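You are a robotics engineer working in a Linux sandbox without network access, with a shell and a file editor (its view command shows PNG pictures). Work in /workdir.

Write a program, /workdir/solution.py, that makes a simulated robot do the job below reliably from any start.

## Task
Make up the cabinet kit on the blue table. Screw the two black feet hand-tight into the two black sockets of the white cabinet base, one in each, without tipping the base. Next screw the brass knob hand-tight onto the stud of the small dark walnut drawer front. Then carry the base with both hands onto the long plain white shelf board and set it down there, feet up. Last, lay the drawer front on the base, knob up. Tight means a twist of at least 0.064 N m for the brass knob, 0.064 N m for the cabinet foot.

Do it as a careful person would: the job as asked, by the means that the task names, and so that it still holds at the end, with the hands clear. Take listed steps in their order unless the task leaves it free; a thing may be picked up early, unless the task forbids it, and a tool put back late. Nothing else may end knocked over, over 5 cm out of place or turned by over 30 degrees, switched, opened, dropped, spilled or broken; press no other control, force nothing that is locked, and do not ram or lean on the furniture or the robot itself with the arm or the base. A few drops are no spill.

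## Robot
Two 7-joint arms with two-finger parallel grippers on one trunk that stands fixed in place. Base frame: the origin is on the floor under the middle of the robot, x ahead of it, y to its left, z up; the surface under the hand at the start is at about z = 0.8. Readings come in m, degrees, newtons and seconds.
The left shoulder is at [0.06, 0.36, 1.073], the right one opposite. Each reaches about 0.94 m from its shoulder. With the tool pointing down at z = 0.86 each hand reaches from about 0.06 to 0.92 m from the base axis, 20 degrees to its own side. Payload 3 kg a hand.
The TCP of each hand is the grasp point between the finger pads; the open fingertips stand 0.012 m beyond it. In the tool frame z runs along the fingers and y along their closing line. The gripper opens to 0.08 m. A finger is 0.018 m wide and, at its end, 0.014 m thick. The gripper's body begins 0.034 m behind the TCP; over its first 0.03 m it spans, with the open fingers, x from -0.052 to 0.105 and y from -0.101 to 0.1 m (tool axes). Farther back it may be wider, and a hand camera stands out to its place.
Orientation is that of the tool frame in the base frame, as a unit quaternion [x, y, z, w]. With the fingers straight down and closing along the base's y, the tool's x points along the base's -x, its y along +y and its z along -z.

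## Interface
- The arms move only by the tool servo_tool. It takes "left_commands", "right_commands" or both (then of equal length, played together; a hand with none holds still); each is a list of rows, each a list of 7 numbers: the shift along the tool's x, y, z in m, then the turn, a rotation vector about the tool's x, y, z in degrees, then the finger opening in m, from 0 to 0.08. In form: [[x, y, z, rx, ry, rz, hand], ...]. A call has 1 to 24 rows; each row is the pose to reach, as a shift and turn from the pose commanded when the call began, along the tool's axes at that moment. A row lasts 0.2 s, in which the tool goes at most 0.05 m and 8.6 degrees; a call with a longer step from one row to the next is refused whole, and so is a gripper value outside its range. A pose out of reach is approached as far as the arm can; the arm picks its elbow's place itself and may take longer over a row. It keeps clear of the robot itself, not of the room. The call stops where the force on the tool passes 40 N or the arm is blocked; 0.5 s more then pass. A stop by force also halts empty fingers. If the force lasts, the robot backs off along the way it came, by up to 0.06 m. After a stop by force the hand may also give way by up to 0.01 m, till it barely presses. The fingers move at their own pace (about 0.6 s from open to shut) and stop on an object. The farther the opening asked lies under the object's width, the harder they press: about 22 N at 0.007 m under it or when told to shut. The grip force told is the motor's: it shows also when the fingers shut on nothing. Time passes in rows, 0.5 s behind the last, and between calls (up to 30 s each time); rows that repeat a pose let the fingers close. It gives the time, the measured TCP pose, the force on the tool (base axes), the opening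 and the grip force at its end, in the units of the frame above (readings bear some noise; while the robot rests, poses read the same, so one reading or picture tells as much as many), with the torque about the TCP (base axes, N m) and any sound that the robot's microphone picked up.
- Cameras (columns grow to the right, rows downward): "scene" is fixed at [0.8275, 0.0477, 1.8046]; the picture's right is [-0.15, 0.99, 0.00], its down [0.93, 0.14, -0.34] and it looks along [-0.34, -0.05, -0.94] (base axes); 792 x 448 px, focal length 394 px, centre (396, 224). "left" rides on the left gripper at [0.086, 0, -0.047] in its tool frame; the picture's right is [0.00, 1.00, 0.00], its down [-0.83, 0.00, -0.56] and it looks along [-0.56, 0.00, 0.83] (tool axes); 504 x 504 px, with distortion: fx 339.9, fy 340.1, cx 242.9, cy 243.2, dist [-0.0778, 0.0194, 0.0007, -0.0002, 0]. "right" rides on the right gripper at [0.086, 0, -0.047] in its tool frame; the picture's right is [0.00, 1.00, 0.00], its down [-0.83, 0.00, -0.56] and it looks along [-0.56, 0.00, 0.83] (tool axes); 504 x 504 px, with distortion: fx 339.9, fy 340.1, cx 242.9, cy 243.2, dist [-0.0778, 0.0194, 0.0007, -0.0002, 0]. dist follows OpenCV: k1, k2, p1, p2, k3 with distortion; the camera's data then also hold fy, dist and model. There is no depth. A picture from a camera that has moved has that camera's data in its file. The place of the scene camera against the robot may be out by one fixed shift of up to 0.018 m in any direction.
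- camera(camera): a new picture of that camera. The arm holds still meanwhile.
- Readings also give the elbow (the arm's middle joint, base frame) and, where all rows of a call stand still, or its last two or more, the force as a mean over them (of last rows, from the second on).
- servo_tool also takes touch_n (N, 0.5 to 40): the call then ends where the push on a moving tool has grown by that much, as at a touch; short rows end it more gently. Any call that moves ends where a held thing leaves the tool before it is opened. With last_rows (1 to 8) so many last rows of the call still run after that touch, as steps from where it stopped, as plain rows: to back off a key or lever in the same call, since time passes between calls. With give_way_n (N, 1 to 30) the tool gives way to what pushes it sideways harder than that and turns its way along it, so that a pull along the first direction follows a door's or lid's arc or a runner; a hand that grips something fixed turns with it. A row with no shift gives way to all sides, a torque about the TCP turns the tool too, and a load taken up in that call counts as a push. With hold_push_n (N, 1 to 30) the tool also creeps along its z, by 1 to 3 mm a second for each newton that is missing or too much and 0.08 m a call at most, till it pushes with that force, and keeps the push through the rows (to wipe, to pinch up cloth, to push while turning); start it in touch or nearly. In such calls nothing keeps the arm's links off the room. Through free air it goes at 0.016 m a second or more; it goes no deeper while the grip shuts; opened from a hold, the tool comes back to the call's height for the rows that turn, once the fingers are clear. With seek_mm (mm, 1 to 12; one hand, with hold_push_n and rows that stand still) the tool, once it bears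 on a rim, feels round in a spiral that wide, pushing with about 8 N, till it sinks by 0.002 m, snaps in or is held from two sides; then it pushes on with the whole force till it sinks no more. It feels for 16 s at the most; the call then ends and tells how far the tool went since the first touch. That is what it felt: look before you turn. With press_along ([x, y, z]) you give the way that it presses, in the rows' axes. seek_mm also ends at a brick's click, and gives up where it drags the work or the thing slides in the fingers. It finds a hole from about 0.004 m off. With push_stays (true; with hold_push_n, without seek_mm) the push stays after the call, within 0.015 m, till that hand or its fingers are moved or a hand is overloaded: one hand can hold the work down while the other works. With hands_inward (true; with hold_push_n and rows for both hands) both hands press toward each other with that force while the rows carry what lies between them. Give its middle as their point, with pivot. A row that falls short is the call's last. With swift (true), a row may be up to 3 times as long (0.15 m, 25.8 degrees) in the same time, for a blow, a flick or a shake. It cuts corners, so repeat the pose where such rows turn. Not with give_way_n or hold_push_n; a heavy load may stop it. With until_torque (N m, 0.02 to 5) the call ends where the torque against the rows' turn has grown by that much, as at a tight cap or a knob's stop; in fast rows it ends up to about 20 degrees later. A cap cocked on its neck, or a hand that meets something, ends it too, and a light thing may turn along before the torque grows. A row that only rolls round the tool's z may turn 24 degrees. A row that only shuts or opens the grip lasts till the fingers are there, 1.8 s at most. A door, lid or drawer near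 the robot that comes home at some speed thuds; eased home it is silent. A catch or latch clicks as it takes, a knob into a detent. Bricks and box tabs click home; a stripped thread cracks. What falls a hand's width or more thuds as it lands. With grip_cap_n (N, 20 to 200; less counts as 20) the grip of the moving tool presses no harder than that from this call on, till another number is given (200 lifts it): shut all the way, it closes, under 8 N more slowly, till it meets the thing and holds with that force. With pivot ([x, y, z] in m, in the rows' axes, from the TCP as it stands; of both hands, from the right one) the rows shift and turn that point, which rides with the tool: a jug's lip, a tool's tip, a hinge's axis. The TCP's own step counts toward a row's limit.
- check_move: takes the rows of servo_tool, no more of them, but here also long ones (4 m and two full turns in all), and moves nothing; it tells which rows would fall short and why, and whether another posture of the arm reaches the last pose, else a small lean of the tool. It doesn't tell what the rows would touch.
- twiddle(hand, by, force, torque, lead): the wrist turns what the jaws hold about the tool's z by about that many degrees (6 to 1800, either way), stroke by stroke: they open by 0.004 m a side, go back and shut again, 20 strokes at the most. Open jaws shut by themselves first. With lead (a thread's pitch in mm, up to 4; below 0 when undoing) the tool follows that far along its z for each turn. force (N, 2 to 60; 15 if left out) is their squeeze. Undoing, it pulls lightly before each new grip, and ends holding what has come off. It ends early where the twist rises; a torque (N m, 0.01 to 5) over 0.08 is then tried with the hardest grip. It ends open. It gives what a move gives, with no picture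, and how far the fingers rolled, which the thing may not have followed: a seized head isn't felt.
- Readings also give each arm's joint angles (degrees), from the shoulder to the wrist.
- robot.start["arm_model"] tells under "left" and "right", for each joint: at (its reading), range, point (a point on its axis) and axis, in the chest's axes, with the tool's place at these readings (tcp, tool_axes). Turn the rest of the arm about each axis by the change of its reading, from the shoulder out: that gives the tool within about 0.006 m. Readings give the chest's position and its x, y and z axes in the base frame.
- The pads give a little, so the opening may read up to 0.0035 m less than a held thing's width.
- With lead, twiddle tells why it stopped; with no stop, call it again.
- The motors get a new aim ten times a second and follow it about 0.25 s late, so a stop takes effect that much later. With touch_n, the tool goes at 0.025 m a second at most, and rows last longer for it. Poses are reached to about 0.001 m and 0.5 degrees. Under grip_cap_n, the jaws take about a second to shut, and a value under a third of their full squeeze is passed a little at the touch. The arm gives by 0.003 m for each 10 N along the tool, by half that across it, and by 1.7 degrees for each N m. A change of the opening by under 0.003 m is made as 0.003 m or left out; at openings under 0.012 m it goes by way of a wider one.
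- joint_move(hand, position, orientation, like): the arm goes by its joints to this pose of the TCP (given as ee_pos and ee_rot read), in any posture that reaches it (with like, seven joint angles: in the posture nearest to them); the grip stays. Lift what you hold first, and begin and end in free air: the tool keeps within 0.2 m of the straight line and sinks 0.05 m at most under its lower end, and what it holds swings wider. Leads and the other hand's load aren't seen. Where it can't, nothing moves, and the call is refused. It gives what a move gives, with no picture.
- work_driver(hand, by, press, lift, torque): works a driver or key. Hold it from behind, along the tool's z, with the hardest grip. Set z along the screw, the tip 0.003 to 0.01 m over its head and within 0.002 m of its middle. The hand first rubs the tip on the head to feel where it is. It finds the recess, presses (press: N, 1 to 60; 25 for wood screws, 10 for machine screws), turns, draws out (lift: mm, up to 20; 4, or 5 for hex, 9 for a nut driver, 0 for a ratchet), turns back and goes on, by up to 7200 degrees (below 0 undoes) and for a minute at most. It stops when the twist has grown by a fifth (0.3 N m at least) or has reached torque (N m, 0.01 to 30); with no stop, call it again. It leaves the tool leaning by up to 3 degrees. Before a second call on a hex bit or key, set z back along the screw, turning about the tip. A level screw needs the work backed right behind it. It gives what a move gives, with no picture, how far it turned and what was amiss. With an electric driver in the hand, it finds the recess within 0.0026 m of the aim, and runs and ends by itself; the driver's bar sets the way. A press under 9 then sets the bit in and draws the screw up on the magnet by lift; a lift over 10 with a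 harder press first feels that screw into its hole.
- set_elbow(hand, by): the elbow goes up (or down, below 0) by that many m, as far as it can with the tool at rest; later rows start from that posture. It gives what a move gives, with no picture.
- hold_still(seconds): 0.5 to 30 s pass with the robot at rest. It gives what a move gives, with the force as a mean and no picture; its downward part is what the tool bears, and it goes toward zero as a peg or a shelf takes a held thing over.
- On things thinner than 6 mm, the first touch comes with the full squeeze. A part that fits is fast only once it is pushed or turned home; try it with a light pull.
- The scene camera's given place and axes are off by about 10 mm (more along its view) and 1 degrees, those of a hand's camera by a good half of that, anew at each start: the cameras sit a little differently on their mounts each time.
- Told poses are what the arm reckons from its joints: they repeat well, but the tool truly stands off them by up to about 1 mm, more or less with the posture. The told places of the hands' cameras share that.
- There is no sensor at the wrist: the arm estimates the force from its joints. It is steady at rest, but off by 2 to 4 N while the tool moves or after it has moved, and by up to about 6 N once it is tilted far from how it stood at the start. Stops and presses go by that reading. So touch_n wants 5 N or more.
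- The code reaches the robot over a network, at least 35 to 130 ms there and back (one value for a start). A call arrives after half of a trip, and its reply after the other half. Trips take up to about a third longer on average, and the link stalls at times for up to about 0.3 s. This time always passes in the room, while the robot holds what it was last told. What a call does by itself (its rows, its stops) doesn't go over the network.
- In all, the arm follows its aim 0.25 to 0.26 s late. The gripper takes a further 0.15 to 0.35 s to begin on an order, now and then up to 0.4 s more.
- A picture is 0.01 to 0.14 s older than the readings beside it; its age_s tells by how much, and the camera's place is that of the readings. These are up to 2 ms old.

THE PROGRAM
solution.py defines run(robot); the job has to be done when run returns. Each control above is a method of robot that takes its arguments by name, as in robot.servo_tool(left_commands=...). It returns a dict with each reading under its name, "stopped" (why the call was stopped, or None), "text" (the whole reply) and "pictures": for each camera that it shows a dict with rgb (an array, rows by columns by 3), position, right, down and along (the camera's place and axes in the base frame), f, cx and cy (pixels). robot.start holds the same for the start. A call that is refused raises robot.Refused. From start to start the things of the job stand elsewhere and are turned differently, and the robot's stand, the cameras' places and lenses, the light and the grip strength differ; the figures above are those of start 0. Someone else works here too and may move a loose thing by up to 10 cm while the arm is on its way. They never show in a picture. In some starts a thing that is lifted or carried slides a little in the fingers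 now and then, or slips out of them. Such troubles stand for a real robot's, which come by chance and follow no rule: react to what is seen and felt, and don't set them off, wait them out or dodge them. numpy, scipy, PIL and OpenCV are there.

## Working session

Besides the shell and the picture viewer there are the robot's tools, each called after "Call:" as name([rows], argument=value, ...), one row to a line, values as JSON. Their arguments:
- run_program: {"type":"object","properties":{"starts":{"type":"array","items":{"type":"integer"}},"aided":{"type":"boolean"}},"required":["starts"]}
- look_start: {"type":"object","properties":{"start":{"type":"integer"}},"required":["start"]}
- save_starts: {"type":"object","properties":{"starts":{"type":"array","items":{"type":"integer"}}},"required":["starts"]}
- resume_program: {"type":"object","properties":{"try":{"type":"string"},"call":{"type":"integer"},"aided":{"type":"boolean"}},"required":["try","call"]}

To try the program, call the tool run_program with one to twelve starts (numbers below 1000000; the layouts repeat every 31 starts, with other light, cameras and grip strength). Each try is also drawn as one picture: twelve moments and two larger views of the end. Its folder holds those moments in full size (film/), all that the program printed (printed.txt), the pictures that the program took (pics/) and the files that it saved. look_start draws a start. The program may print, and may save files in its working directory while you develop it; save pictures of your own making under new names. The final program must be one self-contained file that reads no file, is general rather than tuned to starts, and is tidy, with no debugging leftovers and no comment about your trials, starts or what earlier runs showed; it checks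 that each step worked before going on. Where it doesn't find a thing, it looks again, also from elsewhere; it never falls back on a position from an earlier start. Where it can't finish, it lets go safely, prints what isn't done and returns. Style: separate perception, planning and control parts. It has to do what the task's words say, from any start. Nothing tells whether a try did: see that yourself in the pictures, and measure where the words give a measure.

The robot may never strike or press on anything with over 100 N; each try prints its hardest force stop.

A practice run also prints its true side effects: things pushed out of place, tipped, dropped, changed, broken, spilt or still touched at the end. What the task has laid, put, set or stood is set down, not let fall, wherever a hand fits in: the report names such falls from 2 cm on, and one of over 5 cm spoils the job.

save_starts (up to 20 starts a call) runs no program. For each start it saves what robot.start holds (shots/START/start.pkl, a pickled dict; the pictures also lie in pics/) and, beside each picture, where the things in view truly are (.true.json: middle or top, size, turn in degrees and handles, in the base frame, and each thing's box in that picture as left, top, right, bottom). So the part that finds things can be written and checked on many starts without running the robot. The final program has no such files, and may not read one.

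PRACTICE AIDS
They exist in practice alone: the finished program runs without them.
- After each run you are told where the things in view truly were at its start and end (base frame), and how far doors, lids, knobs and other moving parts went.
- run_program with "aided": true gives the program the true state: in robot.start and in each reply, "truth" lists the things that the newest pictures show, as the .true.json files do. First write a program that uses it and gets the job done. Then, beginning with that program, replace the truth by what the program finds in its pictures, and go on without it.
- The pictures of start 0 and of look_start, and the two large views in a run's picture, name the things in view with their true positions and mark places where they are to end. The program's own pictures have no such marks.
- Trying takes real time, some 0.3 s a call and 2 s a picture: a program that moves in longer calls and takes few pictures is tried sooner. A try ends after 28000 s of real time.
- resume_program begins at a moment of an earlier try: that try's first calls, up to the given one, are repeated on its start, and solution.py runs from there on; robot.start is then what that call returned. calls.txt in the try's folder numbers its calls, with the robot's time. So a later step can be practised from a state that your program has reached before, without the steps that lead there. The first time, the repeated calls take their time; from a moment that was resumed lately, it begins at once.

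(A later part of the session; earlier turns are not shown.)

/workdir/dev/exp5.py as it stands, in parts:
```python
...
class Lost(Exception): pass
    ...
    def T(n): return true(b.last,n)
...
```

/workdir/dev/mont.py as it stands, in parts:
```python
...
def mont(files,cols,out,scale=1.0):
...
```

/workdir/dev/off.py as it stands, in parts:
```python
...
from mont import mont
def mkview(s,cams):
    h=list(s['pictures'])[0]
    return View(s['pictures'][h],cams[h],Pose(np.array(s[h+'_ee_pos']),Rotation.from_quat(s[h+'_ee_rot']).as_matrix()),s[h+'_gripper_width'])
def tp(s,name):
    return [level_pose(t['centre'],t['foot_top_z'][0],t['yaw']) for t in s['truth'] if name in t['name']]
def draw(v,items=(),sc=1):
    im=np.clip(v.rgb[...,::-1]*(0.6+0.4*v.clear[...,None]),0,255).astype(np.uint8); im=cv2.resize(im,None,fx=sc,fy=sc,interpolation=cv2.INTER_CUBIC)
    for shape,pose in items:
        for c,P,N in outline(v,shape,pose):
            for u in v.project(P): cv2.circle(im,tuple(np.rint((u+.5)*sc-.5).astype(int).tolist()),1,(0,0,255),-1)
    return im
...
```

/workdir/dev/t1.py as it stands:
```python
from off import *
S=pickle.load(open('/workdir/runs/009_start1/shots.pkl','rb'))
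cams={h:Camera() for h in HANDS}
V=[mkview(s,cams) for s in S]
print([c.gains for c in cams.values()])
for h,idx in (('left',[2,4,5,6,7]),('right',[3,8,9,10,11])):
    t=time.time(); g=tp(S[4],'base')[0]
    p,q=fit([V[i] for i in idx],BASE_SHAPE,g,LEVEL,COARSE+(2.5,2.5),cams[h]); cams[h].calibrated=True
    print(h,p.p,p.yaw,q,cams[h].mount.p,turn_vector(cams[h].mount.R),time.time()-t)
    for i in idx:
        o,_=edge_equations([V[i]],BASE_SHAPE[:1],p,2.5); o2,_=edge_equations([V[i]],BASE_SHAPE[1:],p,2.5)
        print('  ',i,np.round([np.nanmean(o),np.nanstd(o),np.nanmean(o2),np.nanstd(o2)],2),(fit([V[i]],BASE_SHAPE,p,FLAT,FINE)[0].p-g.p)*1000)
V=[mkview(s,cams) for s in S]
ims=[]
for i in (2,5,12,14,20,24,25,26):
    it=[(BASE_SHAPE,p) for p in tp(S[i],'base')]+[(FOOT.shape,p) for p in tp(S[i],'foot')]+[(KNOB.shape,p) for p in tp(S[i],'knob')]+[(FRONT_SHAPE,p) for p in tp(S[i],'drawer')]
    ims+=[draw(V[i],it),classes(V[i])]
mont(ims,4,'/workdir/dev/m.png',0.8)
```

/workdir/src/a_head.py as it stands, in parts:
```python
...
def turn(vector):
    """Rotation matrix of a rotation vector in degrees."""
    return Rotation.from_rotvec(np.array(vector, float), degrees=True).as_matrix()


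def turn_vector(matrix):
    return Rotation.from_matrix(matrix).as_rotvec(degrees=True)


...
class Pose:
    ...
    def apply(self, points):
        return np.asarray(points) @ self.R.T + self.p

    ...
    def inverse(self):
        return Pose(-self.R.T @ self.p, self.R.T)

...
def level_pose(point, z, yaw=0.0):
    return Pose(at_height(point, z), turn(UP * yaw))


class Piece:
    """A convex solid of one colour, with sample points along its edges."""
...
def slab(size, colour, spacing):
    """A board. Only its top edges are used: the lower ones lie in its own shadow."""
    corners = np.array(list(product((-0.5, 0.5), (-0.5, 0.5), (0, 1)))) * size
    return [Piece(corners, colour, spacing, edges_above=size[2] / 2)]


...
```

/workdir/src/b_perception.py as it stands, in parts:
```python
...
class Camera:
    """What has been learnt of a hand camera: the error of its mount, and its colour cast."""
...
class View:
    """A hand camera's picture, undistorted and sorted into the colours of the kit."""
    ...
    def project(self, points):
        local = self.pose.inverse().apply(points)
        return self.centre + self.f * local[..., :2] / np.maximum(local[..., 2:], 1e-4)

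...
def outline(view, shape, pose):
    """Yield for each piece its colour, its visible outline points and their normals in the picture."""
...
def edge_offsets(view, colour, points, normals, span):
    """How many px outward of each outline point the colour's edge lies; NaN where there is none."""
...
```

```bash
cd /workdir && python3 - <<'E'
import pickle,numpy as np
from scipy.spatial.transform import Rotation
s=pickle.load(open('shots/0/start.pkl','rb'))
print(s.keys())
for n in (0,1,2,3):
    s=pickle.load(open(f'shots/{n}/start.pkl','rb'))
    for h in ('left','right'):
        p=s['pictures'][h]; R=Rotation.from_quat(s[h+'_ee_rot']).as_matrix()
        print(n,h,np.round(R.T@(np.array(p['position'])-s[h+'_ee_pos']),4),np.round(R.T@p['along'],4),np.round(R.T@p['right'],4))
print({k:v for k,v in p.items() if k!='rgb'})
S=pickle.load(open('runs/009_start1/shots.pkl','rb'))
print(S[0].keys(), S[0]['text']); print(S[0]['truth'])
print(s['arm_model'])
E
cat dev/exp5.py; cat dev/mont.py
```

```text
dict_keys(['stopped', 'text', 'time', 'left_ee_pos', 'left_ee_rot', 'left_ft_force', 'left_wrist_torque', 'left_gripper_width', 'left_grip_force', 'left_joint angles', 'left_elbow', 'right_ee_pos', 'right_ee_rot', 'right_ft_force', 'right_wrist_torque', 'right_gripper_width', 'right_grip_force', 'right_joint angles', 'right_elbow', 'chest position', 'chest axes', 'pictures', 'arm_model'])
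0 left [ 0.0857  0.0002 -0.0484] [-5.621e-01  1.000e-04  8.271e-01] [6.e-04 1.e+00 3.e-04]
0 right [ 0.0854 -0.     -0.0478] [-0.5623 -0.      0.8269] [-5.e-04  1.e+00 -2.e-04]
1 left [ 0.0859  0.0002 -0.0483] [-0.5622 -0.002   0.8269] [-0.0011  1.      0.0017]
1 right [ 0.0852  0.0001 -0.0478] [-5.630e-01 -2.000e-04  8.264e-01] [9.e-04 1.e+00 8.e-04]
2 left [ 0.0856 -0.     -0.0482] [-0.5622 -0.      0.827 ] [-1.4e-03  1.0e+00 -9.0e-04]
2 right [ 0.0865 -0.     -0.0477] [-5.632e-01 -7.000e-04  8.263e-01] [-1.6e-03  1.0e+00 -2.0e-04]
3 left [ 0.0857  0.0003 -0.0478] [-0.563  -0.0024  0.8264] [-0.0016  1.      0.0018]
3 right [ 0.0857 -0.0002 -0.0477] [-0.5631 -0.0022  0.8265] [-0.0017  1.      0.0015]
{'position': array([ 0.4864, -0.3674,  1.1137]), 'right': array([-3.0e-04,  1.0e+00, -1.5e-03]), 'down': array([0.8276, 0.0011, 0.5614]), 'along': array([ 0.5614, -0.0011, -0.8276]), 'f': 339.9, 'cx': 242.9, 'cy': 243.2, 'fy': 340.1, 'dist': array([-0.0778,  0.0194,  0.0007, -0.0002,  0.    ]), 'model': 'radial', 'age_s': 0.048}
dict_keys(['stopped', 'text', 'taken', 'truth', 'pictures']) taken
[{'name': 'upturned cabinet base', 'centre': [0.75, 0.0, 0.815], 'size': [0.3, 0.2, 0.03], 'yaw': -180.0, 'tilt': 0, 'foot_top_z': [0.8, 0.83]}, {'name': 'walnut drawer front', 'centre': [0.794, 0.313, 0.809], 'size': [0.16, 0.09, 0.018], 'yaw': -164.0, 'tilt': 0, 'foot_top_z': [0.8, 0.818]}, {'name': 'white cabinet shelf', 'centre': [0.389, -0.003, 0.808], 'size': [0.55, 0.3, 0.016], 'yaw': 83.0, 'tilt': 0, 'foot_top_z': [0.8, 0.816]}, {'name': 'first nail', 'centre': [0.392, 0.36, 0.854], 'moves': 'slides', 'axis': [0.0, 0.0, -1.0], 'now': 0.0, 'shut_open': [0.0, 0.02]}, {'name': 'cabinet foot', 'centre': [0.68, -0.2, 0.839], 'size': [0.056, 0.056, 0.078], 'yaw': 90.0, 'tilt': 0, 'foot_top_z':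 [0.8, 0.878]}, {'name': 'brass knob', 'centre': [0.7, 0.2, 0.814], 'size': [0.032, 0.032, 0.029], 'yaw': 90.0, 'tilt': 0, 'foot_top_z': [0.8, 0.829]}]
{'left': {'at': [27.71, -3.17, 6.07, 131.97, 0.32, 51.2, 33.7], 'range': [[-164.0, 164.0], [-99.0, 99.0], [-164.0, 164.0], [6.0, 174.0], [-164.0, 164.0], [-33.0, 179.0], [-209.0, 119.0]], 'point': [[0.06, 0.36, 0.0], [0.06, 0.36, 0.0], [0.0445, 0.3681, 0.3155], [0.113, 0.3223, 0.3201], [0.4053, 0.1282, 0.1436], [0.4053, 0.1282, 0.1436], [0.4787, 0.0797, 0.0366]], 'axis': [[0.0, 0.0, -1.0], [0.465, 0.8853, 0.0], [0.0489, -0.0257, -0.9985], [0.5558, 0.8313, 0.0058], [-0.6497, 0.43, 0.6269], [0.5529, 0.8333, 0.0015], [-0.0005, -0.0015, 1.0]], 'slides': [False, False, False, False, False, False, False], 'tcp': [0.4787, 0.0798, -0.0634], 'tool_axes': [[-1.0, -0.0025, -0.0005], [-0.0025, 1.0, 0.0015], [0.0005, 0.0015, -1.0]]}, 'right': {'at': [-1.34, -5.68, 0.55, 125.99, 0.03, 59.77, -0.84], 'range': [[-164.0, 164.0], [-99.0, 99.0], [-164.0, 164.0], [6.0, 174.0], [-164.0, 164.0], [-33.0, 179.0], [-209.0, 119.0]], 'point': [[0.06, -0.36, 0.0], [0.06, -0.36, 0.0], [0.0287, -0.3593, 0.3144], [0.1108, -0.3604, 0.3226], [0.4839, -0.3657, 0.2], [0.4839, -0.3657, 0.2], [0.5718, -0.367, 0.0929]], 'axis': [[0.0, 0.0, 1.0], [0.0234, 0.9997, 0.0], [-0.0989, 0.0023, 0.9951], [0.014, 0.9999, -0.0009], [0.8632, -0.0125, -0.5047], [0.0142, 0.9999, -0.0005], [-0.0013, -0.0005, -1.0]], 'slides': [False, False, False, False, False, False, False], 'tcp': [0.5717, -0.3671, -0.0071], 'tool_axes': [[-1.0, -0.0005, 0.0013], [-0.0005, 1.0, -0.0005], [-0.0013, -0.0005, -1.0]]}}
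SH={'left':np.array([0.06,0.36]),'right':np.array([0.06,-0.36])}
def az(h,p): d=np.array(p[:2])-SH[h]; return np.degrees(np.arctan2(d[1],d[0]))
def wrap(a,per=360): return (a+per/2)%per-per/2
class Lost(Exception): pass
def run(robot):
    b=Bot(robot)
    try: job(b)
    except Lost as e:
        print('LOST',e); h=e.args[0]; p,R=b.pose(h); b.call('hold_still',seconds=1.5); tr(b.last,'foot','knob','drawer','base')
        b.move(**{h:(p+[0,0,0.08],R,0.08)}); b.pic(h); b.move(**{h:(p+[0,0,0.1],Rz(50)@R,0.08)}); b.pic(h)
    finally: b.dump()
def job(b):
    def mv(**k):
        r=b.move(**k)
        if r['stopped']:
            if 'left the tool' in r['stopped']: raise Lost('right' if 'right hand' in r['stopped'] else 'left')
            if 'touch_n' not in k: print('STOP',r['stopped'])
        return r
    def T(n): return true(b.last,n)
    def yaw(h):
        y=Rot.from_matrix(b.pose(h)[1]@DOWN.T).as_euler('xyz',degrees=True)[2]
        e=az(h,b.pose(h)[0])+b.last[h+'_joint angles'][6]*(1 if h=='left' else -1)
        return e+wrap(y-e)
    def go(h,rows,**k): return b.call('servo_tool',**{h+'_commands':[[float(v) for v in r] for r in rows]},**k)
    def roll(h,a,st,**k):
        n=int(np.ceil(abs(a)/st)); return go(h,[[0,0,0,0,0,-a*i/n,b.open[h]] for i in range(1,n+1)],**k)
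    def grip(h,w): b.open[h]=w; return go(h,[[0,0,0,0,0,0,w]])
    def view(h,t,y,dist,pitch):
        R=ori(y,pitch); c=np.array(t)-R@np.array([-0.64,0,0.77])*dist
        return (c-R@np.array([0.086,0,-0.047]),R)
    def screw(h,part,board,pitch,w,push,start_yaw):
        p0=b.pose(h)[0]; a=az(h,p0); lo,hi=(a-100,a+190) if h=='right' else (a-190,a+100)
        done=0
        def st(tag):
            t=min(T(part),key=lambda t:np.linalg.norm(np.array(t['centre'][:2])-p0[:2])); d=T(board)[0]; r=b.last
            print(tag,round(done),'board',d['yaw'],'rel',(d['yaw']-t['yaw'])%360,t['foot_top_z'][0],'z',r[h+'_ee_pos'][2],'F',r[h+'_ft_force'],'Tz',r[h+'_wrist_torque'][2],'w',r[h+'_gripper_width'],(r['stopped'] or '')[20:70]); extra(r)
        st('start')
        while done<525:
            if done:
                go(h,[[0,0,-0.002,0,0,0,0]]); grip(h,w); roll(h,hi-yaw(h),22)
                p,R=b.pose(h); mv(**{h:([p0[0],p0[1],p0[2]-pitch*done/360],ori(hi))}); grip(h,0)
            s=min(yaw(h)-lo,526-done); roll(h,-s,15,hold_push_n=5); done+=s; st('run')
        for i in range(3):
            roll(h,-10,3,hold_push_n=push); done+=10; st('end')
        b.pic(h)
        go(h,[[0,0,-0.0003*push,0,0,0,0]])

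    B=T('base')[0]; c=np.array(B['centre']); y=wrap(B['yaw']-90,180); u=Rz(y)@[0,1,0]; tilt=-10
    def hands(d,z): return dict(left=([*(c+u*d)[:2],z],ori(y-90,tilt)),right=([*(c-u*d)[:2],z],ori(y+90,tilt)))
    def rep(tag):
        r=b.last; print(tag,r['time'],'gap',round(np.linalg.norm(b.pose('left')[0]-b.pose('right')[0]),4),'z',r['left_ee_pos'][2],r['right_ee_pos'][2],r['left_ft_force'],r['right_ft_force'],r['stopped']); extra(r); tr(r,'base')
    def both(steps,**k):
        m=(b.pose('left')[0]+b.pose('right')[0])/2; cmd={}
        for h in ('left','right'):
            R=b.pose(h)[1]; cmd[h+'_commands']=[[float(v) for v in (*(R.T@d),*(R.T@[0,0,a]),b.open[h])] for d,a in steps]
        p,R=b.pose('right')
        return b.call('servo_tool',**cmd,pivot=[float(v) for v in R.T@(m-p)],**k)

    def rep(tag):
        r=b.last; B=T('base')[0]; print(tag,r['time'],'gap',round(np.linalg.norm(b.pose('left')[0]-b.pose('right')[0]),4),'z',r['left_ee_pos'][2],r['right_ee_pos'][2],r['left_ft_force'],r['right_ft_force'],B['centre'],B['yaw'],B['foot_top_z'],[(B['yaw']-f['yaw'])%360 for f in T('foot')],r['stopped'])
    v=np.zeros(3)
    def hands(back,z,tilt=0,ang=55,w=0.08):
        B=T('base')[0]; c=np.array(B['centre']); Y=wrap(B['yaw']-90,180)+90; a=np.radians(ang); n=np.array([np.cos(a),np.sin(a),0])
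        q=np.array([0.15-w/2*np.sin(a),0.1-w/2*np.cos(a),0])+n*0.009+back*np.array([1,1,0])
        return dict(left=([*(c+Rz(Y)@q)[:2],z],ori(Y+ang-180,tilt),w),right=([*(c-Rz(Y)@q)[:2],z],ori(Y+ang,tilt),w))
    P=dict(hold_push_n=24,hands_inward=True); b.open={'left':0.08,'right':0.08}; b.rep('left'); b.rep('right')
    S=T('shelf')[0]; m=(b.pose('left')[0]+b.pose('right')[0])/2; a=wrap(S['yaw']-B['yaw'],180); d=np.array(S['centre'])-m; d[2]=0
    for i in range(8):
        both([(d*t/24,a*t/24) for t in (1,2,3)],**P); rep('c')
        print('    ',[np.round(Rot.from_matrix(b.pose(h)[1]@DOWN.T).as_euler('xyz',degrees=True),1).tolist() for h in ('left','right')],b.last['left_gripper_width'],b.last['right_gripper_width'],b.last['left_joint angles'])
import sys,cv2,numpy as np
def mont(files,cols,out,scale=1.0):
    ims=[cv2.imread(f) if isinstance(f,str) else f for f in files]
    ims=[cv2.resize(i,None,fx=scale,fy=scale,interpolation=cv2.INTER_AREA if scale<1 else cv2.INTER_CUBIC) for i in ims]
    h=max(i.shape[0] for i in ims); w=max(i.shape[1] for i in ims)
    rows=(len(ims)+cols-1)//cols
    M=np.zeros((rows*h,cols*w,3),np.uint8)
    for k,i in enumerate(ims):
        M[(k//cols)*h:(k//cols)*h+i.shape[0],(k%cols)*w:(k%cols)*w+i.shape[1]]=i
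    cv2.imwrite(out,M)
if __name__=='__main__':
    mont(sys.argv[4:],int(sys.argv[1]),sys.argv[2],float(sys.argv[3]))
```

View /workdir/start0/pics/000_scene.png

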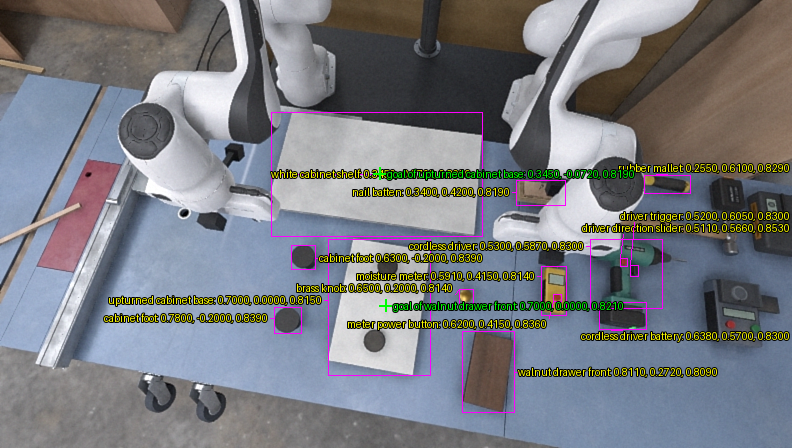

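```bash
cd /workdir && python3 - <<'E'
s=open('dev/off.py').read()
a=s.index('def mkview'); b=s.index('def tp')
s=s[:a]+'''CAMT=Pose(np.array([0.0857,0,-0.0475]),np.array([[0,1,0],[-0.8268,0,-0.5625],[-0.5625,0,0.8268]]).T)
def mkview(s,cams,opening=0.08):
    h=list(s['pictures'])[0]; p=s['pictures'][h]
    told=Pose(np.array(p['position']),Rotation.from_matrix(np.array([p['right'],p['down'],p['along']]).T).as_matrix())
    return View(p,cams[h],told@CAMT.inverse(),s.get(h+'_gripper_width',opening))
'''+s[b:]
open('dev/off.py','w').write(s)
s=open('dev/t1.py').read()
s=s.replace("V=[mkview(s,cams) for s in S]","V=[mkview(s,cams,{14:.056,15:.056,16:.056,20:.056,21:.056,25:.055,26:.032,27:.032}.get(i,.08)) for i,s in enumerate(S)]")
open('dev/t1.py','w').write(s)
E
cd dev && rm m.png && python3 t1.py
```

```text
[array([1.3194, 1.3197, 1.2919], dtype=float32), array([1.1057, 1.0756, 1.0495], dtype=float32)]
left [ 0.7516 -0.0008  0.7966] -179.63743586119702 0.8414285714285714 [-0.0002  0.0046 -0.0054] [ 0.2031  0.2063 -0.0954] 0.07667136192321777
   2 [-0.21  0.26  0.19  0.49] [ 1.4508 -0.5244 -3.4106]
   4 [-0.08  0.46 -0.39  1.21] [ 2.5875 -0.9066 -3.4109]
   5 [0.33 0.38 0.   1.58] [ 2.7202 -0.9112 -3.4095]
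   6 [-0.65  1.01 -0.02  1.34] [ 1.2204  0.9387 -3.4107]
   7 [-0.36  0.36  0.44  0.57] [ 1.5738 -0.9733 -3.4114]
right [0.7513 0.     0.7955] 179.79132772826523 0.9264705882352942 [ 0.0044  0.0015 -0.0084] [ 0.3045  0.3219 -0.3441] 0.0698843002319336
   3 [-0.56  0.57  0.07  0.68] [ 1.1566 -1.4301 -4.5358]
   8 [-0.2   0.54 -0.06  1.  ] [ 1.5876  0.3645 -4.5361]
   9 [0.44 0.51 0.61 1.  ] [ 1.2438  0.1037 -4.5351]
   10 [-0.05  0.31 -0.04  1.22] [ 1.2936 -0.0391 -4.536 ]
   11 [-0.11  0.27  0.51  0.6 ] [ 1.2655 -0.0065 -4.5355]
```

View /workdir/dev/m.png

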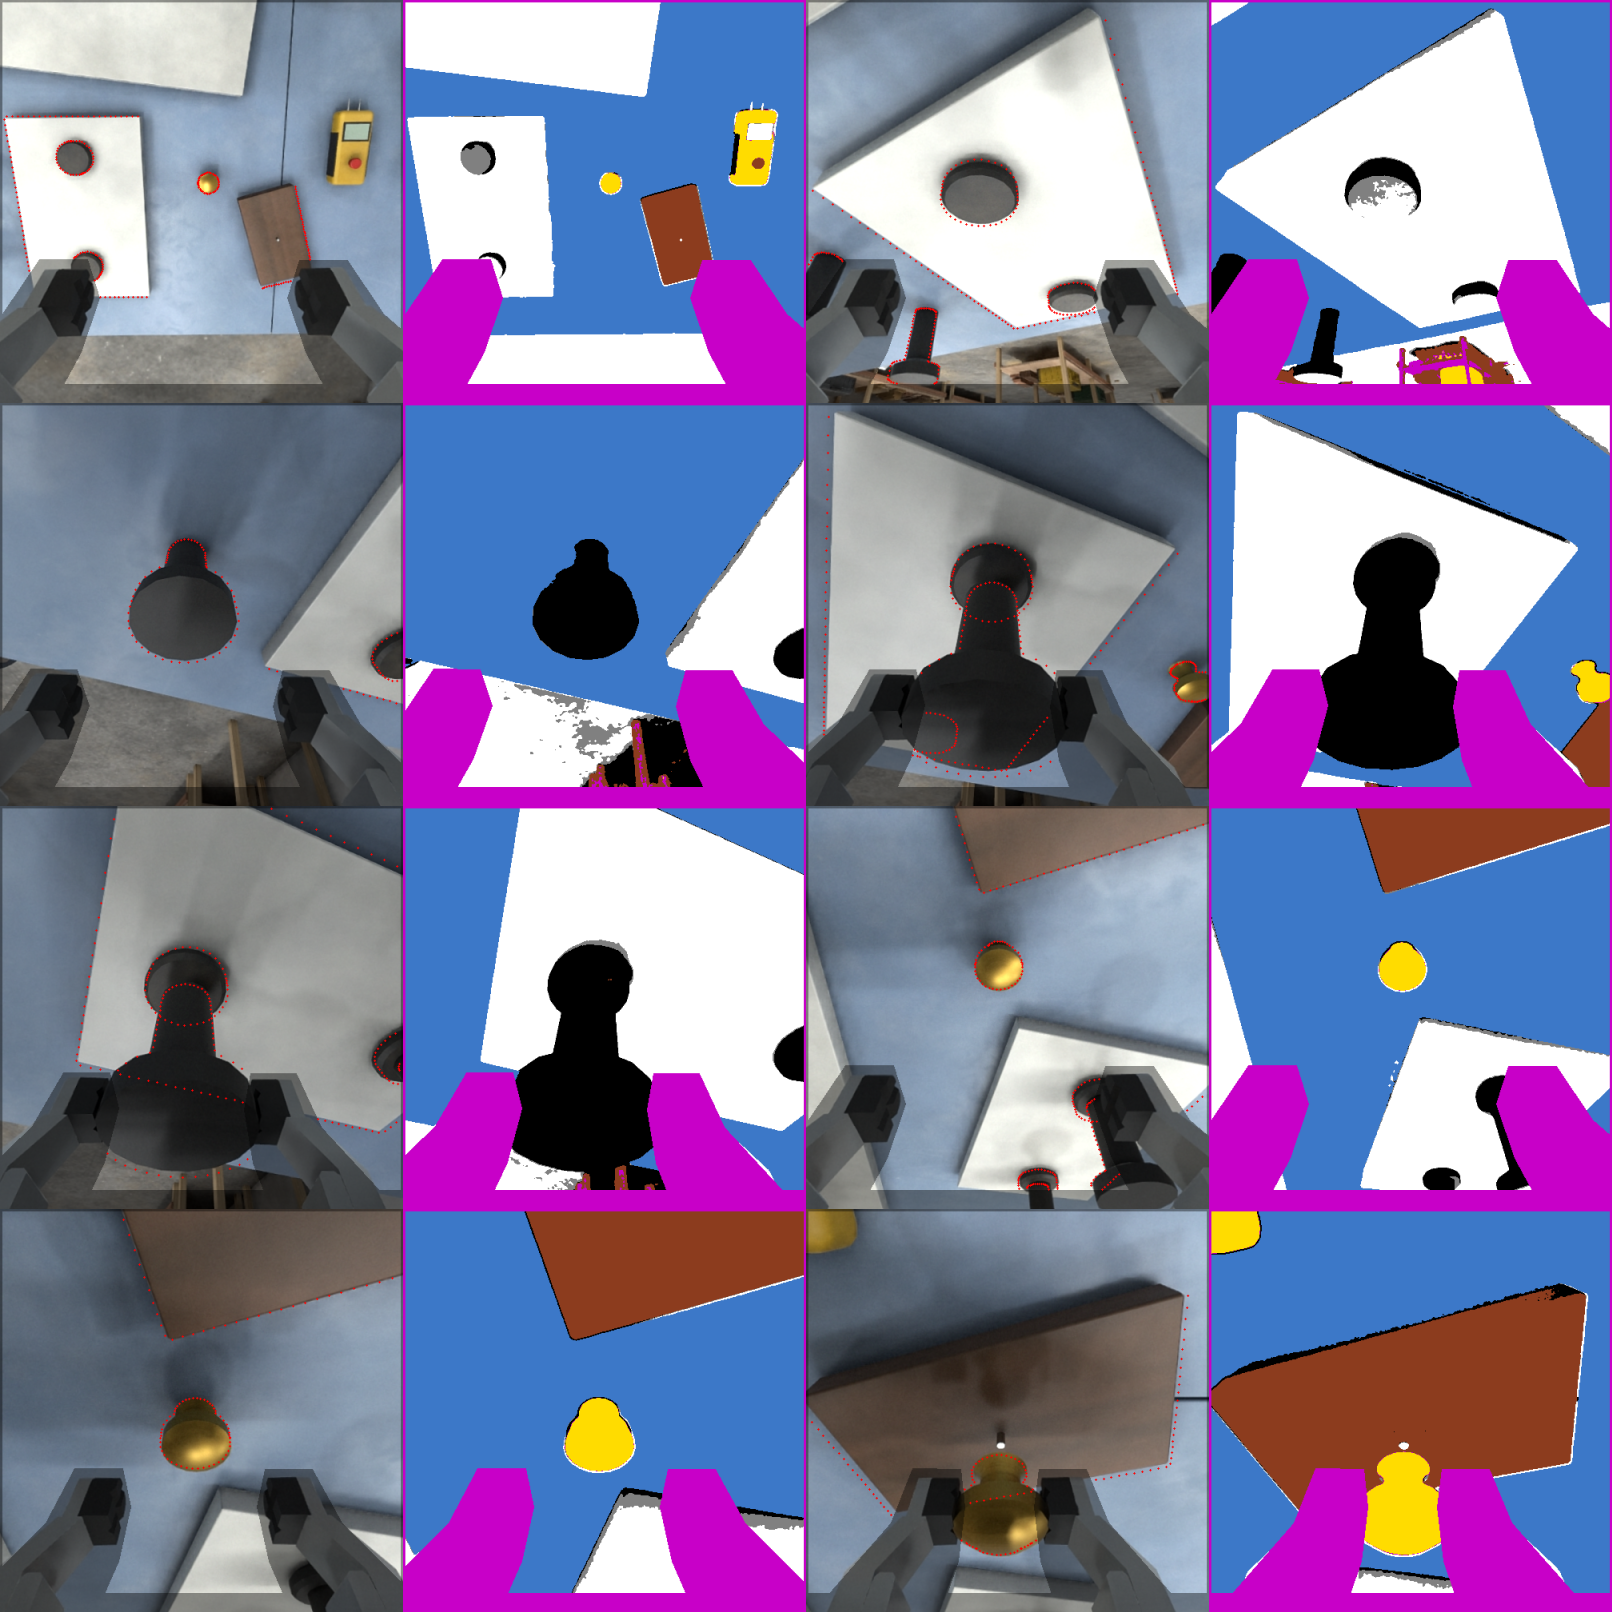

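```bash
cd /workdir/dev && cat > t2.py <<'E'
from off import *
S=pickle.load(open('/workdir/runs/009_start1/shots.pkl','rb'))
cams={h:Camera() for h in HANDS}
for c in cams.values(): c.gains=np.ones(3,np.float32)
V=[mkview(s,cams) for s in S]
for i,v in enumerate(V):
    g=v.rgb[...,1]
    print(i,list(S[i]['pictures'])[0],list(S[i]['pictures'].values())[0]['age_s'],[np.percentile(g[v.masks[k]>0],[10,50,90]).round().tolist() if v.masks[k].sum()>50 else None for k in ('table','white','black')])
ims=[]
for h,idx in (('left',[2,4,5,6,7]),('right',[3,8,9,10,11])):
    g=tp(S[4],'base')[0]
    p,q=fit([V[i] for i in idx],BASE_SHAPE,g,FLAT,COARSE+(2.5,2.5),cams[h]); cams[h].calibrated=True
    print(h,p.p,p.yaw,q,cams[h].mount.p,turn_vector(cams[h].mount.R))
    for i in idx[1:]:
        v=V[i]; im=draw(v)
        for c,P,N in outline(v,BASE_SHAPE,p):
            o=edge_offsets(v,c,P,N,5)
            for u,n,d in zip(v.project(P),N,o):
                if np.isfinite(d): cv2.line(im,tuple(np.rint(u).astype(int).tolist()),tuple(np.rint(u+n*d*10).astype(int).tolist()),(0,0,255),1)
        ims.append(im)
mont(ims,4,'/workdir/dev/m.png',0.9)
E
python3 t2.py
```

```text
0 left 0.093 [[75.0, 108.0, 142.0], [159.0, 173.0, 183.0], [18.0, 37.0, 54.0]]
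1 right 0.101 [[114.0, 133.0, 147.0], [154.0, 169.0, 180.0], [18.0, 33.0, 76.0]]
2 left 0.114 [[99.0, 120.0, 146.0], [108.0, 177.0, 201.0], [33.0, 75.0, 100.0]]
3 right 0.089 [[95.0, 118.0, 131.0], [94.0, 153.0, 170.0], [50.0, 87.0, 96.0]]
4 left 0.119 [[106.0, 129.0, 141.0], [165.0, 187.0, 208.0], [29.0, 70.0, 90.0]]
5 left 0.106 [[83.0, 117.0, 137.0], [127.0, 197.0, 207.0], [30.0, 77.0, 96.0]]
6 left 0.118 [[88.0, 132.0, 156.0], [134.0, 200.0, 214.0], [31.0, 75.0, 94.0]]
7 left 0.102 [[83.0, 107.0, 121.0], [141.0, 168.0, 184.0], [42.0, 72.0, 93.0]]
8 right 0.091 [[97.0, 119.0, 131.0], [128.0, 172.0, 190.0], [27.0, 72.0, 87.0]]
9 right 0.121 [[66.0, 101.0, 122.0], [140.0, 173.0, 189.0], [31.0, 57.0, 87.0]]
10 right 0.12 [[82.0, 102.0, 118.0], [127.0, 160.0, 173.0], [32.0, 54.0, 94.0]]
11 right 0.095 [[84.0, 112.0, 126.0], [143.0, 175.0, 195.0], [28.0, 62.0, 89.0]]
12 right 0.115 [[88.0, 108.0, 134.0], [95.0, 114.0, 169.0], [32.0, 64.0, 99.0]]
13 right 0.115 [[86.0, 101.0, 130.0], [92.0, 109.0, 167.0], [26.0, 53.0, 97.0]]
14 right 0.118 [[57.0, 84.0, 117.0], [121.0, 158.0, 185.0], [22.0, 28.0, 70.0]]
15 right 0.099 [[63.0, 88.0, 122.0], [129.0, 163.0, 197.0], [26.0, 31.0, 66.0]]
16 right 0.116 [[63.0, 100.0, 131.0], [115.0, 138.0, 186.0], [22.0, 35.0, 70.0]]
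17 right 0.106 [[83.0, 123.0, 149.0], [125.0, 161.0, 194.0], [27.0, 63.0, 75.0]]
18 right 0.108 [[89.0, 110.0, 131.0], [113.0, 160.0, 176.0], [28.0, 57.0, 71.0]]
19 right 0.108 [[85.0, 99.0, 127.0], [138.0, 157.0, 175.0], [25.0, 43.0, 67.0]]
20 right 0.091 [[65.0, 110.0, 119.0], [126.0, 139.0, 162.0], [22.0, 29.0, 66.0]]
21 right 0.101 [[68.0, 97.0, 124.0], [129.0, 142.0, 175.0], [26.0, 30.0, 49.0]]
22 right 0.106 [[82.0, 116.0, 129.0], [127.0, 154.0, 177.0], [32.0, 50.0, 73.0]]
23 left 0.123 [[81.0, 125.0, 135.0], [96.0, 118.0, 176.0], [23.0, 63.0, 99.0]]
24 left 0.123 [[82.0, 114.0, 140.0], [109.0, 175.0, 190.0], [35.0, 80.0, 94.0]]
25 left 0.121 [[61.0, 87.0, 119.0], [127.0, 157.0, 167.0], [30.0, 70.0, 84.0]]
26 left 0.114 [[57.0, 94.0, 135.0], [88.0, 98.0, 141.0], [24.0, 35.0, 88.0]]
27 left 0.099 [[42.0, 76.0, 124.0], [90.0, 106.0, 127.0], [21.0, 33.0, 69.0]]
28 left 0.106 [[88.0, 127.0, 142.0], [101.0, 170.0, 190.0], [23.0, 40.0, 89.0]]
29 left 0.117 [[79.0, 117.0, 146.0], [117.0, 156.0, 190.0], [24.0, 48.0, 81.0]]
30 right 0.092 [[100.0, 114.0, 135.0], [115.0, 167.0, 180.0], [28.0, 39.0, 77.0]]
left [ 0.7504 -0.0014  0.8   ] 179.8850475756028 0.9072753209700428 [-0.0009  0.0075 -0.0087] [0.3823 0.2493 0.4476]
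right [0.7502 0.0004 0.8   ] -179.8719635446072 0.8954344624447718 [ 0.0052  0.0044 -0.0128] [ 0.4597  0.2395 -0.748 ]
```

View /workdir/dev/m.png

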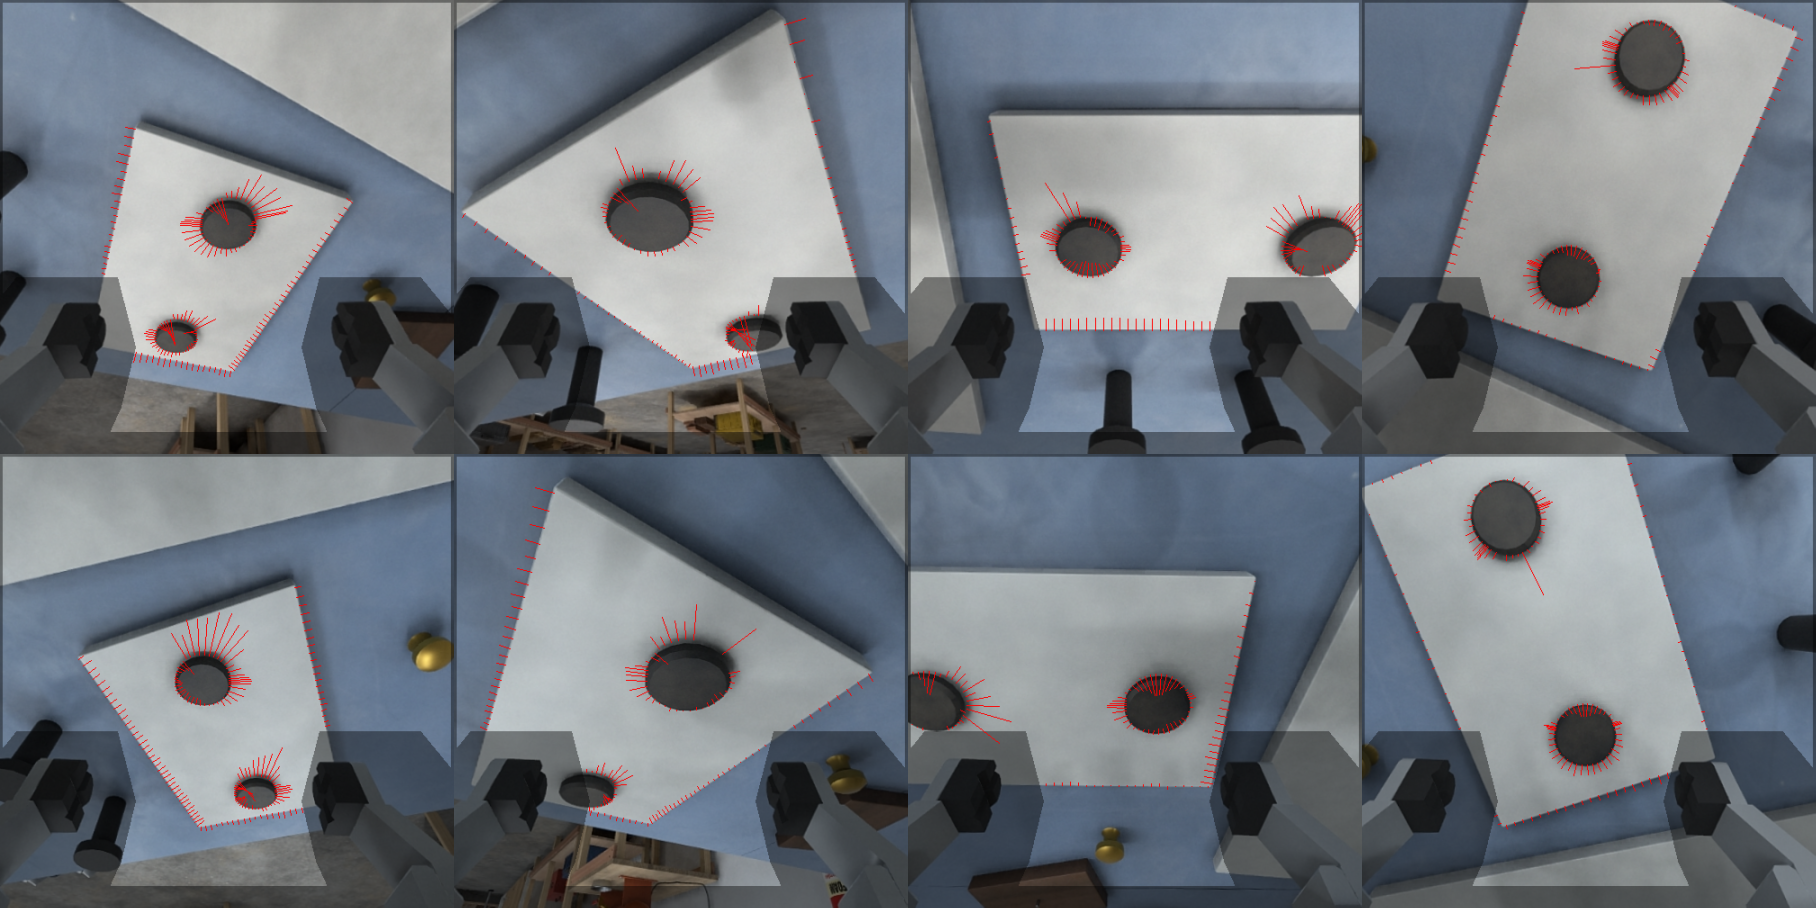

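```bash
cd /workdir/dev && cat > t3.py <<'E'
from off import *
from scipy.optimize import least_squares
S=pickle.load(open('/workdir/runs/009_start1/shots.pkl','rb'))
cams={h:Camera() for h in HANDS}
for c in cams.values(): c.gains=np.ones(3,np.float32)
V=[mkview(s,cams) for s in S]
SH=slab(BASE_SIZE,'white',0.008)+[Piece(p.vertices,'black',0.003,0.025) for p in BASE_SHAPE[1:]]
obs=[]
g=tp(S[4],'base')[0]
for k,(h,idx) in enumerate((('left',[2,4,5,6,7]),('right',[3,8,9,10,11,12,13]))):
    p,q=fit([V[i] for i in idx],SH,g,FLAT,COARSE+(2.5,2.5),cams[h])
    for i in idx:
        v=V[i]
        for c,P,N in outline(v,SH,p):
            o=edge_offsets(v,c,P,N,3); ok=np.isfinite(o)
            u=(v.project(P)+N*o[:,None])[ok]; L=p.inverse().apply(P)[ok]
            obs.append((k,i,c,u,L,v))
def res(x,split=False):
    out=[]
    pose=level_pose(g.p+[x[12]/1000,x[13]/1000,0],0.8+x[15]/1000,g.yaw+x[14])
    r,sr,sz,fs,bias=x[16]/1000,0.025+x[17]/1000,0.03+x[18]/1000,x[19:21]/100,x[21]
    for k,i,c,u,L,v in obs:
        m=x[6*k:6*k+6]; cam=pose.inverse()@v.told@Pose(m[:3]/1000,turn(m[3:]))
        ray=np.c_[(u-v.centre)/(v.f*(1+fs[k])),np.ones(len(u))]@cam.R.T; ray/=np.linalg.norm(ray,axis=1)[:,None]
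        dist=np.linalg.norm(L-cam.p,axis=1)
        if c=='white':
            isx=np.abs(np.abs(L[:,0])-0.15)<1e-5
            n=np.where(isx[:,None],np.sign(L)*[1,0,0],np.sign(L)*[0,1,0]); Q=L-r*(n+UP); rr=r
        else:
            cen=np.sign(L)*[0.09,0,0]; n=(L-cen)*[1,1,0]; n/=np.linalg.norm(n,axis=1)[:,None]; Q=cen+n*sr+UP*sz; rr=0
        o=np.cross(np.cross(UP,n),ray); o/=np.linalg.norm(o,axis=1)[:,None]; o*=np.sign((o*(n+UP)).sum(1))[:,None]
        out.append((((cam.p-Q)*o).sum(1)-rr)*v.f/dist-bias*(1 if c=='white' else -1))
    return out if split else np.concatenate(out)
for free in ([16,17,18],[15,16,17,18],[16,17,18,19,20],[16,17,18,21],[15,16,17,18,19,20,21]):
    idx=list(range(15))+free
    def ex(y): x=np.zeros(22); x[idx]=y; return x
    s=least_squares(lambda y:res(ex(y)),np.zeros(len(idx)),loss='soft_l1',f_scale=0.4)
    x=ex(s.x); print(free,'rms',np.std(s.fun).round(3),'\n ',x[:6].round(2),x[6:12].round(2),'\n  base',x[12:16].round(2),'r,sr,sz,f,f,bias',x[16:].round(2))
E
python3 t3.py; python3 - <<'E'
import pickle,cv2,sys
sys.path.insert(0,'/workdir/dev')
from mont import mont
S=pickle.load(open('/workdir/runs/009_start1/shots.pkl','rb'))
g=lambda i:list(S[i]['pictures'].values())[0]['rgb'][...,::-1]
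mont([g(9)[0:150,60:210],g(9)[170:320,150:300],g(26)[60:210,354:504],g(26)[260:440,160:340],g(25)[210:360,170:320],g(14)[160:340,150:330]],3,'/workdir/dev/m.png',3)
E
```

```text
[16, 17, 18] rms 0.61 
  [-0.29  3.19 -4.25 -0.03  0.25  0.16] [ 4.07 -0.3  -8.2  -0.01  0.37 -0.43] 
  base [ 1.34 -0.51 -0.    0.  ] r,sr,sz,f,f,bias [ 7.34  0.35 -5.33  0.    0.    0.  ]
[15, 16, 17, 18] rms 0.605 
  [-0.15  2.95 -3.97 -0.05  0.24  0.15] [ 3.99 -0.49 -7.96 -0.02  0.37 -0.41] 
  base [ 1.44 -0.51 -0.01 -0.73] r,sr,sz,f,f,bias [ 6.58  0.36 -4.92  0.    0.    0.  ]
[16, 17, 18, 19, 20] rms 0.59 
  [ 0.39  2.16 -6.19 -0.21  0.11  0.3 ] [ 4.29 -0.12 -6.69  0.06  0.32 -0.3 ] 
  base [ 1.41 -0.57 -0.2   0.  ] r,sr,sz,f,f,bias [ 8.07  0.33 -5.74  0.99 -0.43  0.  ]
[16, 17, 18, 21] rms 0.61 
  [-0.3   3.23 -4.27 -0.02  0.25  0.16] [ 4.08 -0.27 -8.23 -0.01  0.37 -0.43] 
  base [ 1.33 -0.52 -0.    0.  ] r,sr,sz,f,f,bias [ 7.15  0.31 -5.3   0.    0.   -0.05]
[15, 16, 17, 18, 19, 20, 21] rms 0.578 
  [ 0.78  1.54 -6.17 -0.27  0.05  0.28] [ 4.09 -0.69 -6.51  0.01  0.34 -0.26] 
  base [ 1.59 -0.58 -0.22 -1.37] r,sr,sz,f,f,bias [ 6.54  0.16 -5.13  1.31 -0.19 -0.19]
```

View /workdir/dev/m.png

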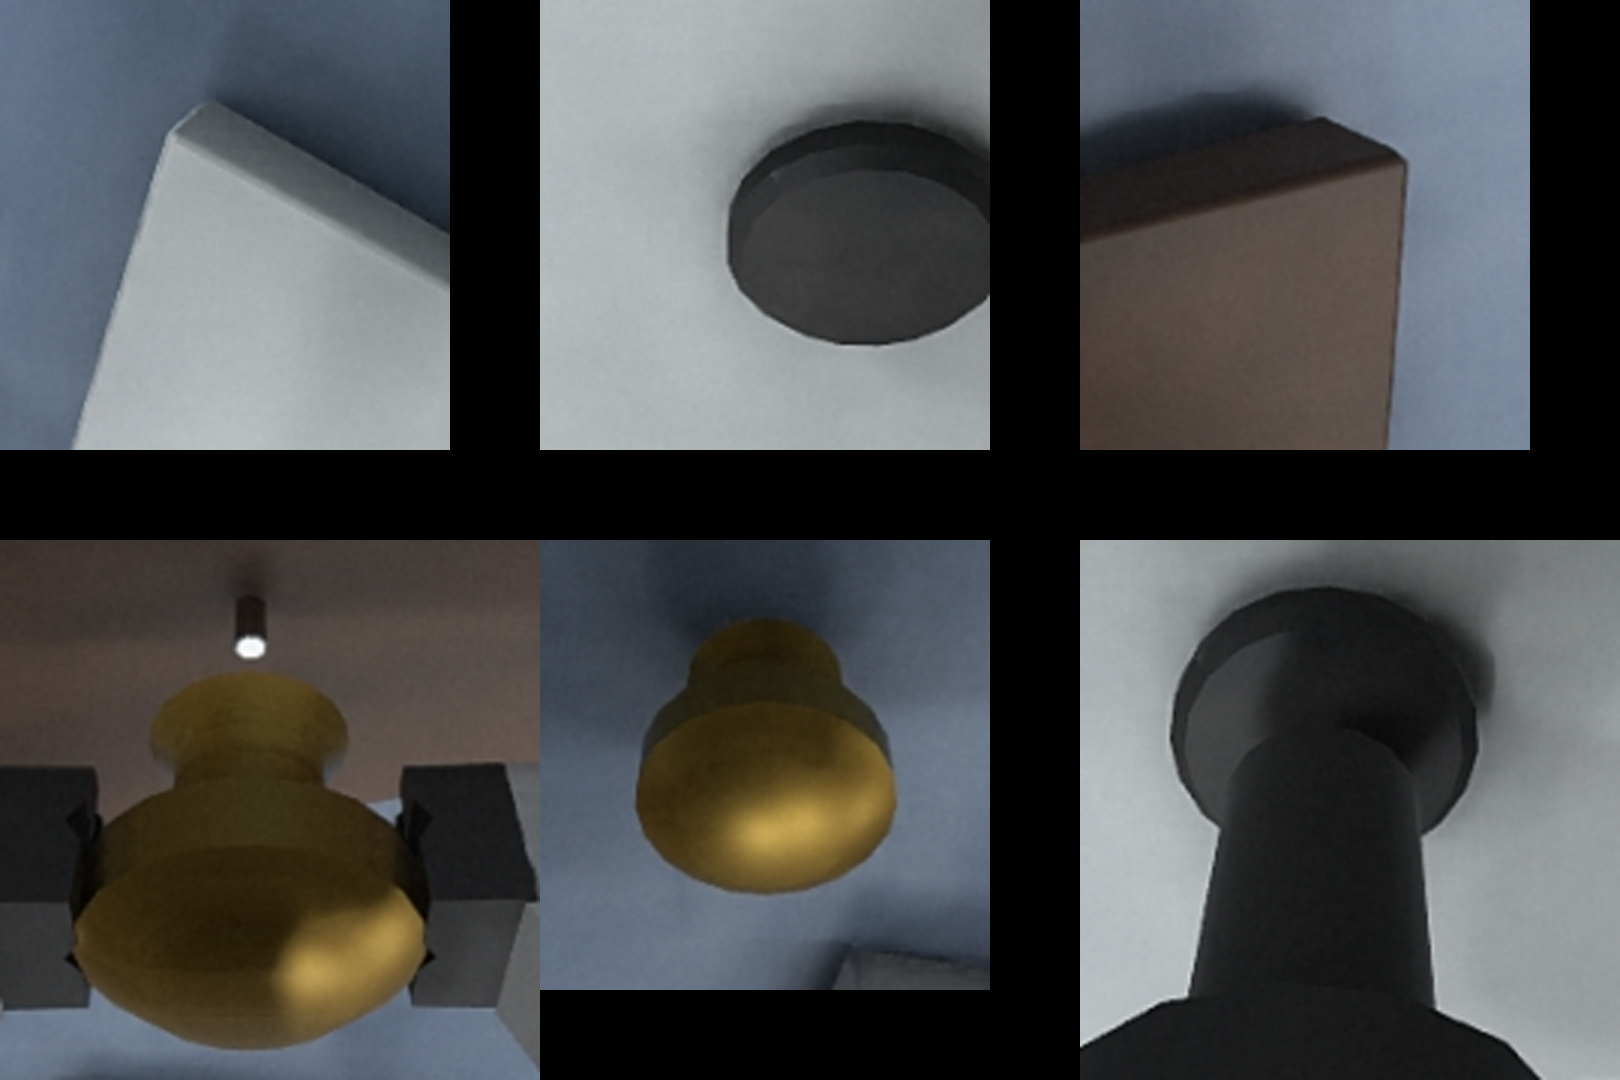

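```bash
cd /workdir/dev && cat > t4.py <<'E'
from off import *
S=pickle.load(open('/workdir/runs/009_start1/shots.pkl','rb'))
cams={h:Camera() for h in HANDS}
for c in cams.values(): c.gains=np.ones(3,np.float32)
def g(i,y0,y1,x0,x1):
    im=mkview(S[i],cams).rgb[y0:y1,x0:x1,::-1]; im=(255*(np.clip(im,0,255)/200)**0.6).clip(0,255).astype(np.uint8)
    im=cv2.resize(im,None,fx=4,fy=4,interpolation=cv2.INTER_CUBIC)
    for x in range(x0,x1,20): cv2.putText(im,str(x),((x-x0)*4,12),0,0.4,(0,0,255)); cv2.line(im,((x-x0)*4+2,0),((x-x0)*4+2,20),(0,0,255))
    for y in range(y0,y1,20): cv2.putText(im,str(y),(0,(y-y0)*4),0,0.4,(0,0,255)); cv2.line(im,(0,(y-y0)*4+2),(20,(y-y0)*4+2),(0,0,255))
    return im
mont([g(7,310,504,0,180),g(7,310,504,324,504),g(25,310,504,0,180)],3,'/workdir/dev/m.png',1)
E
python3 t4.py
```

```text
(no output)
```

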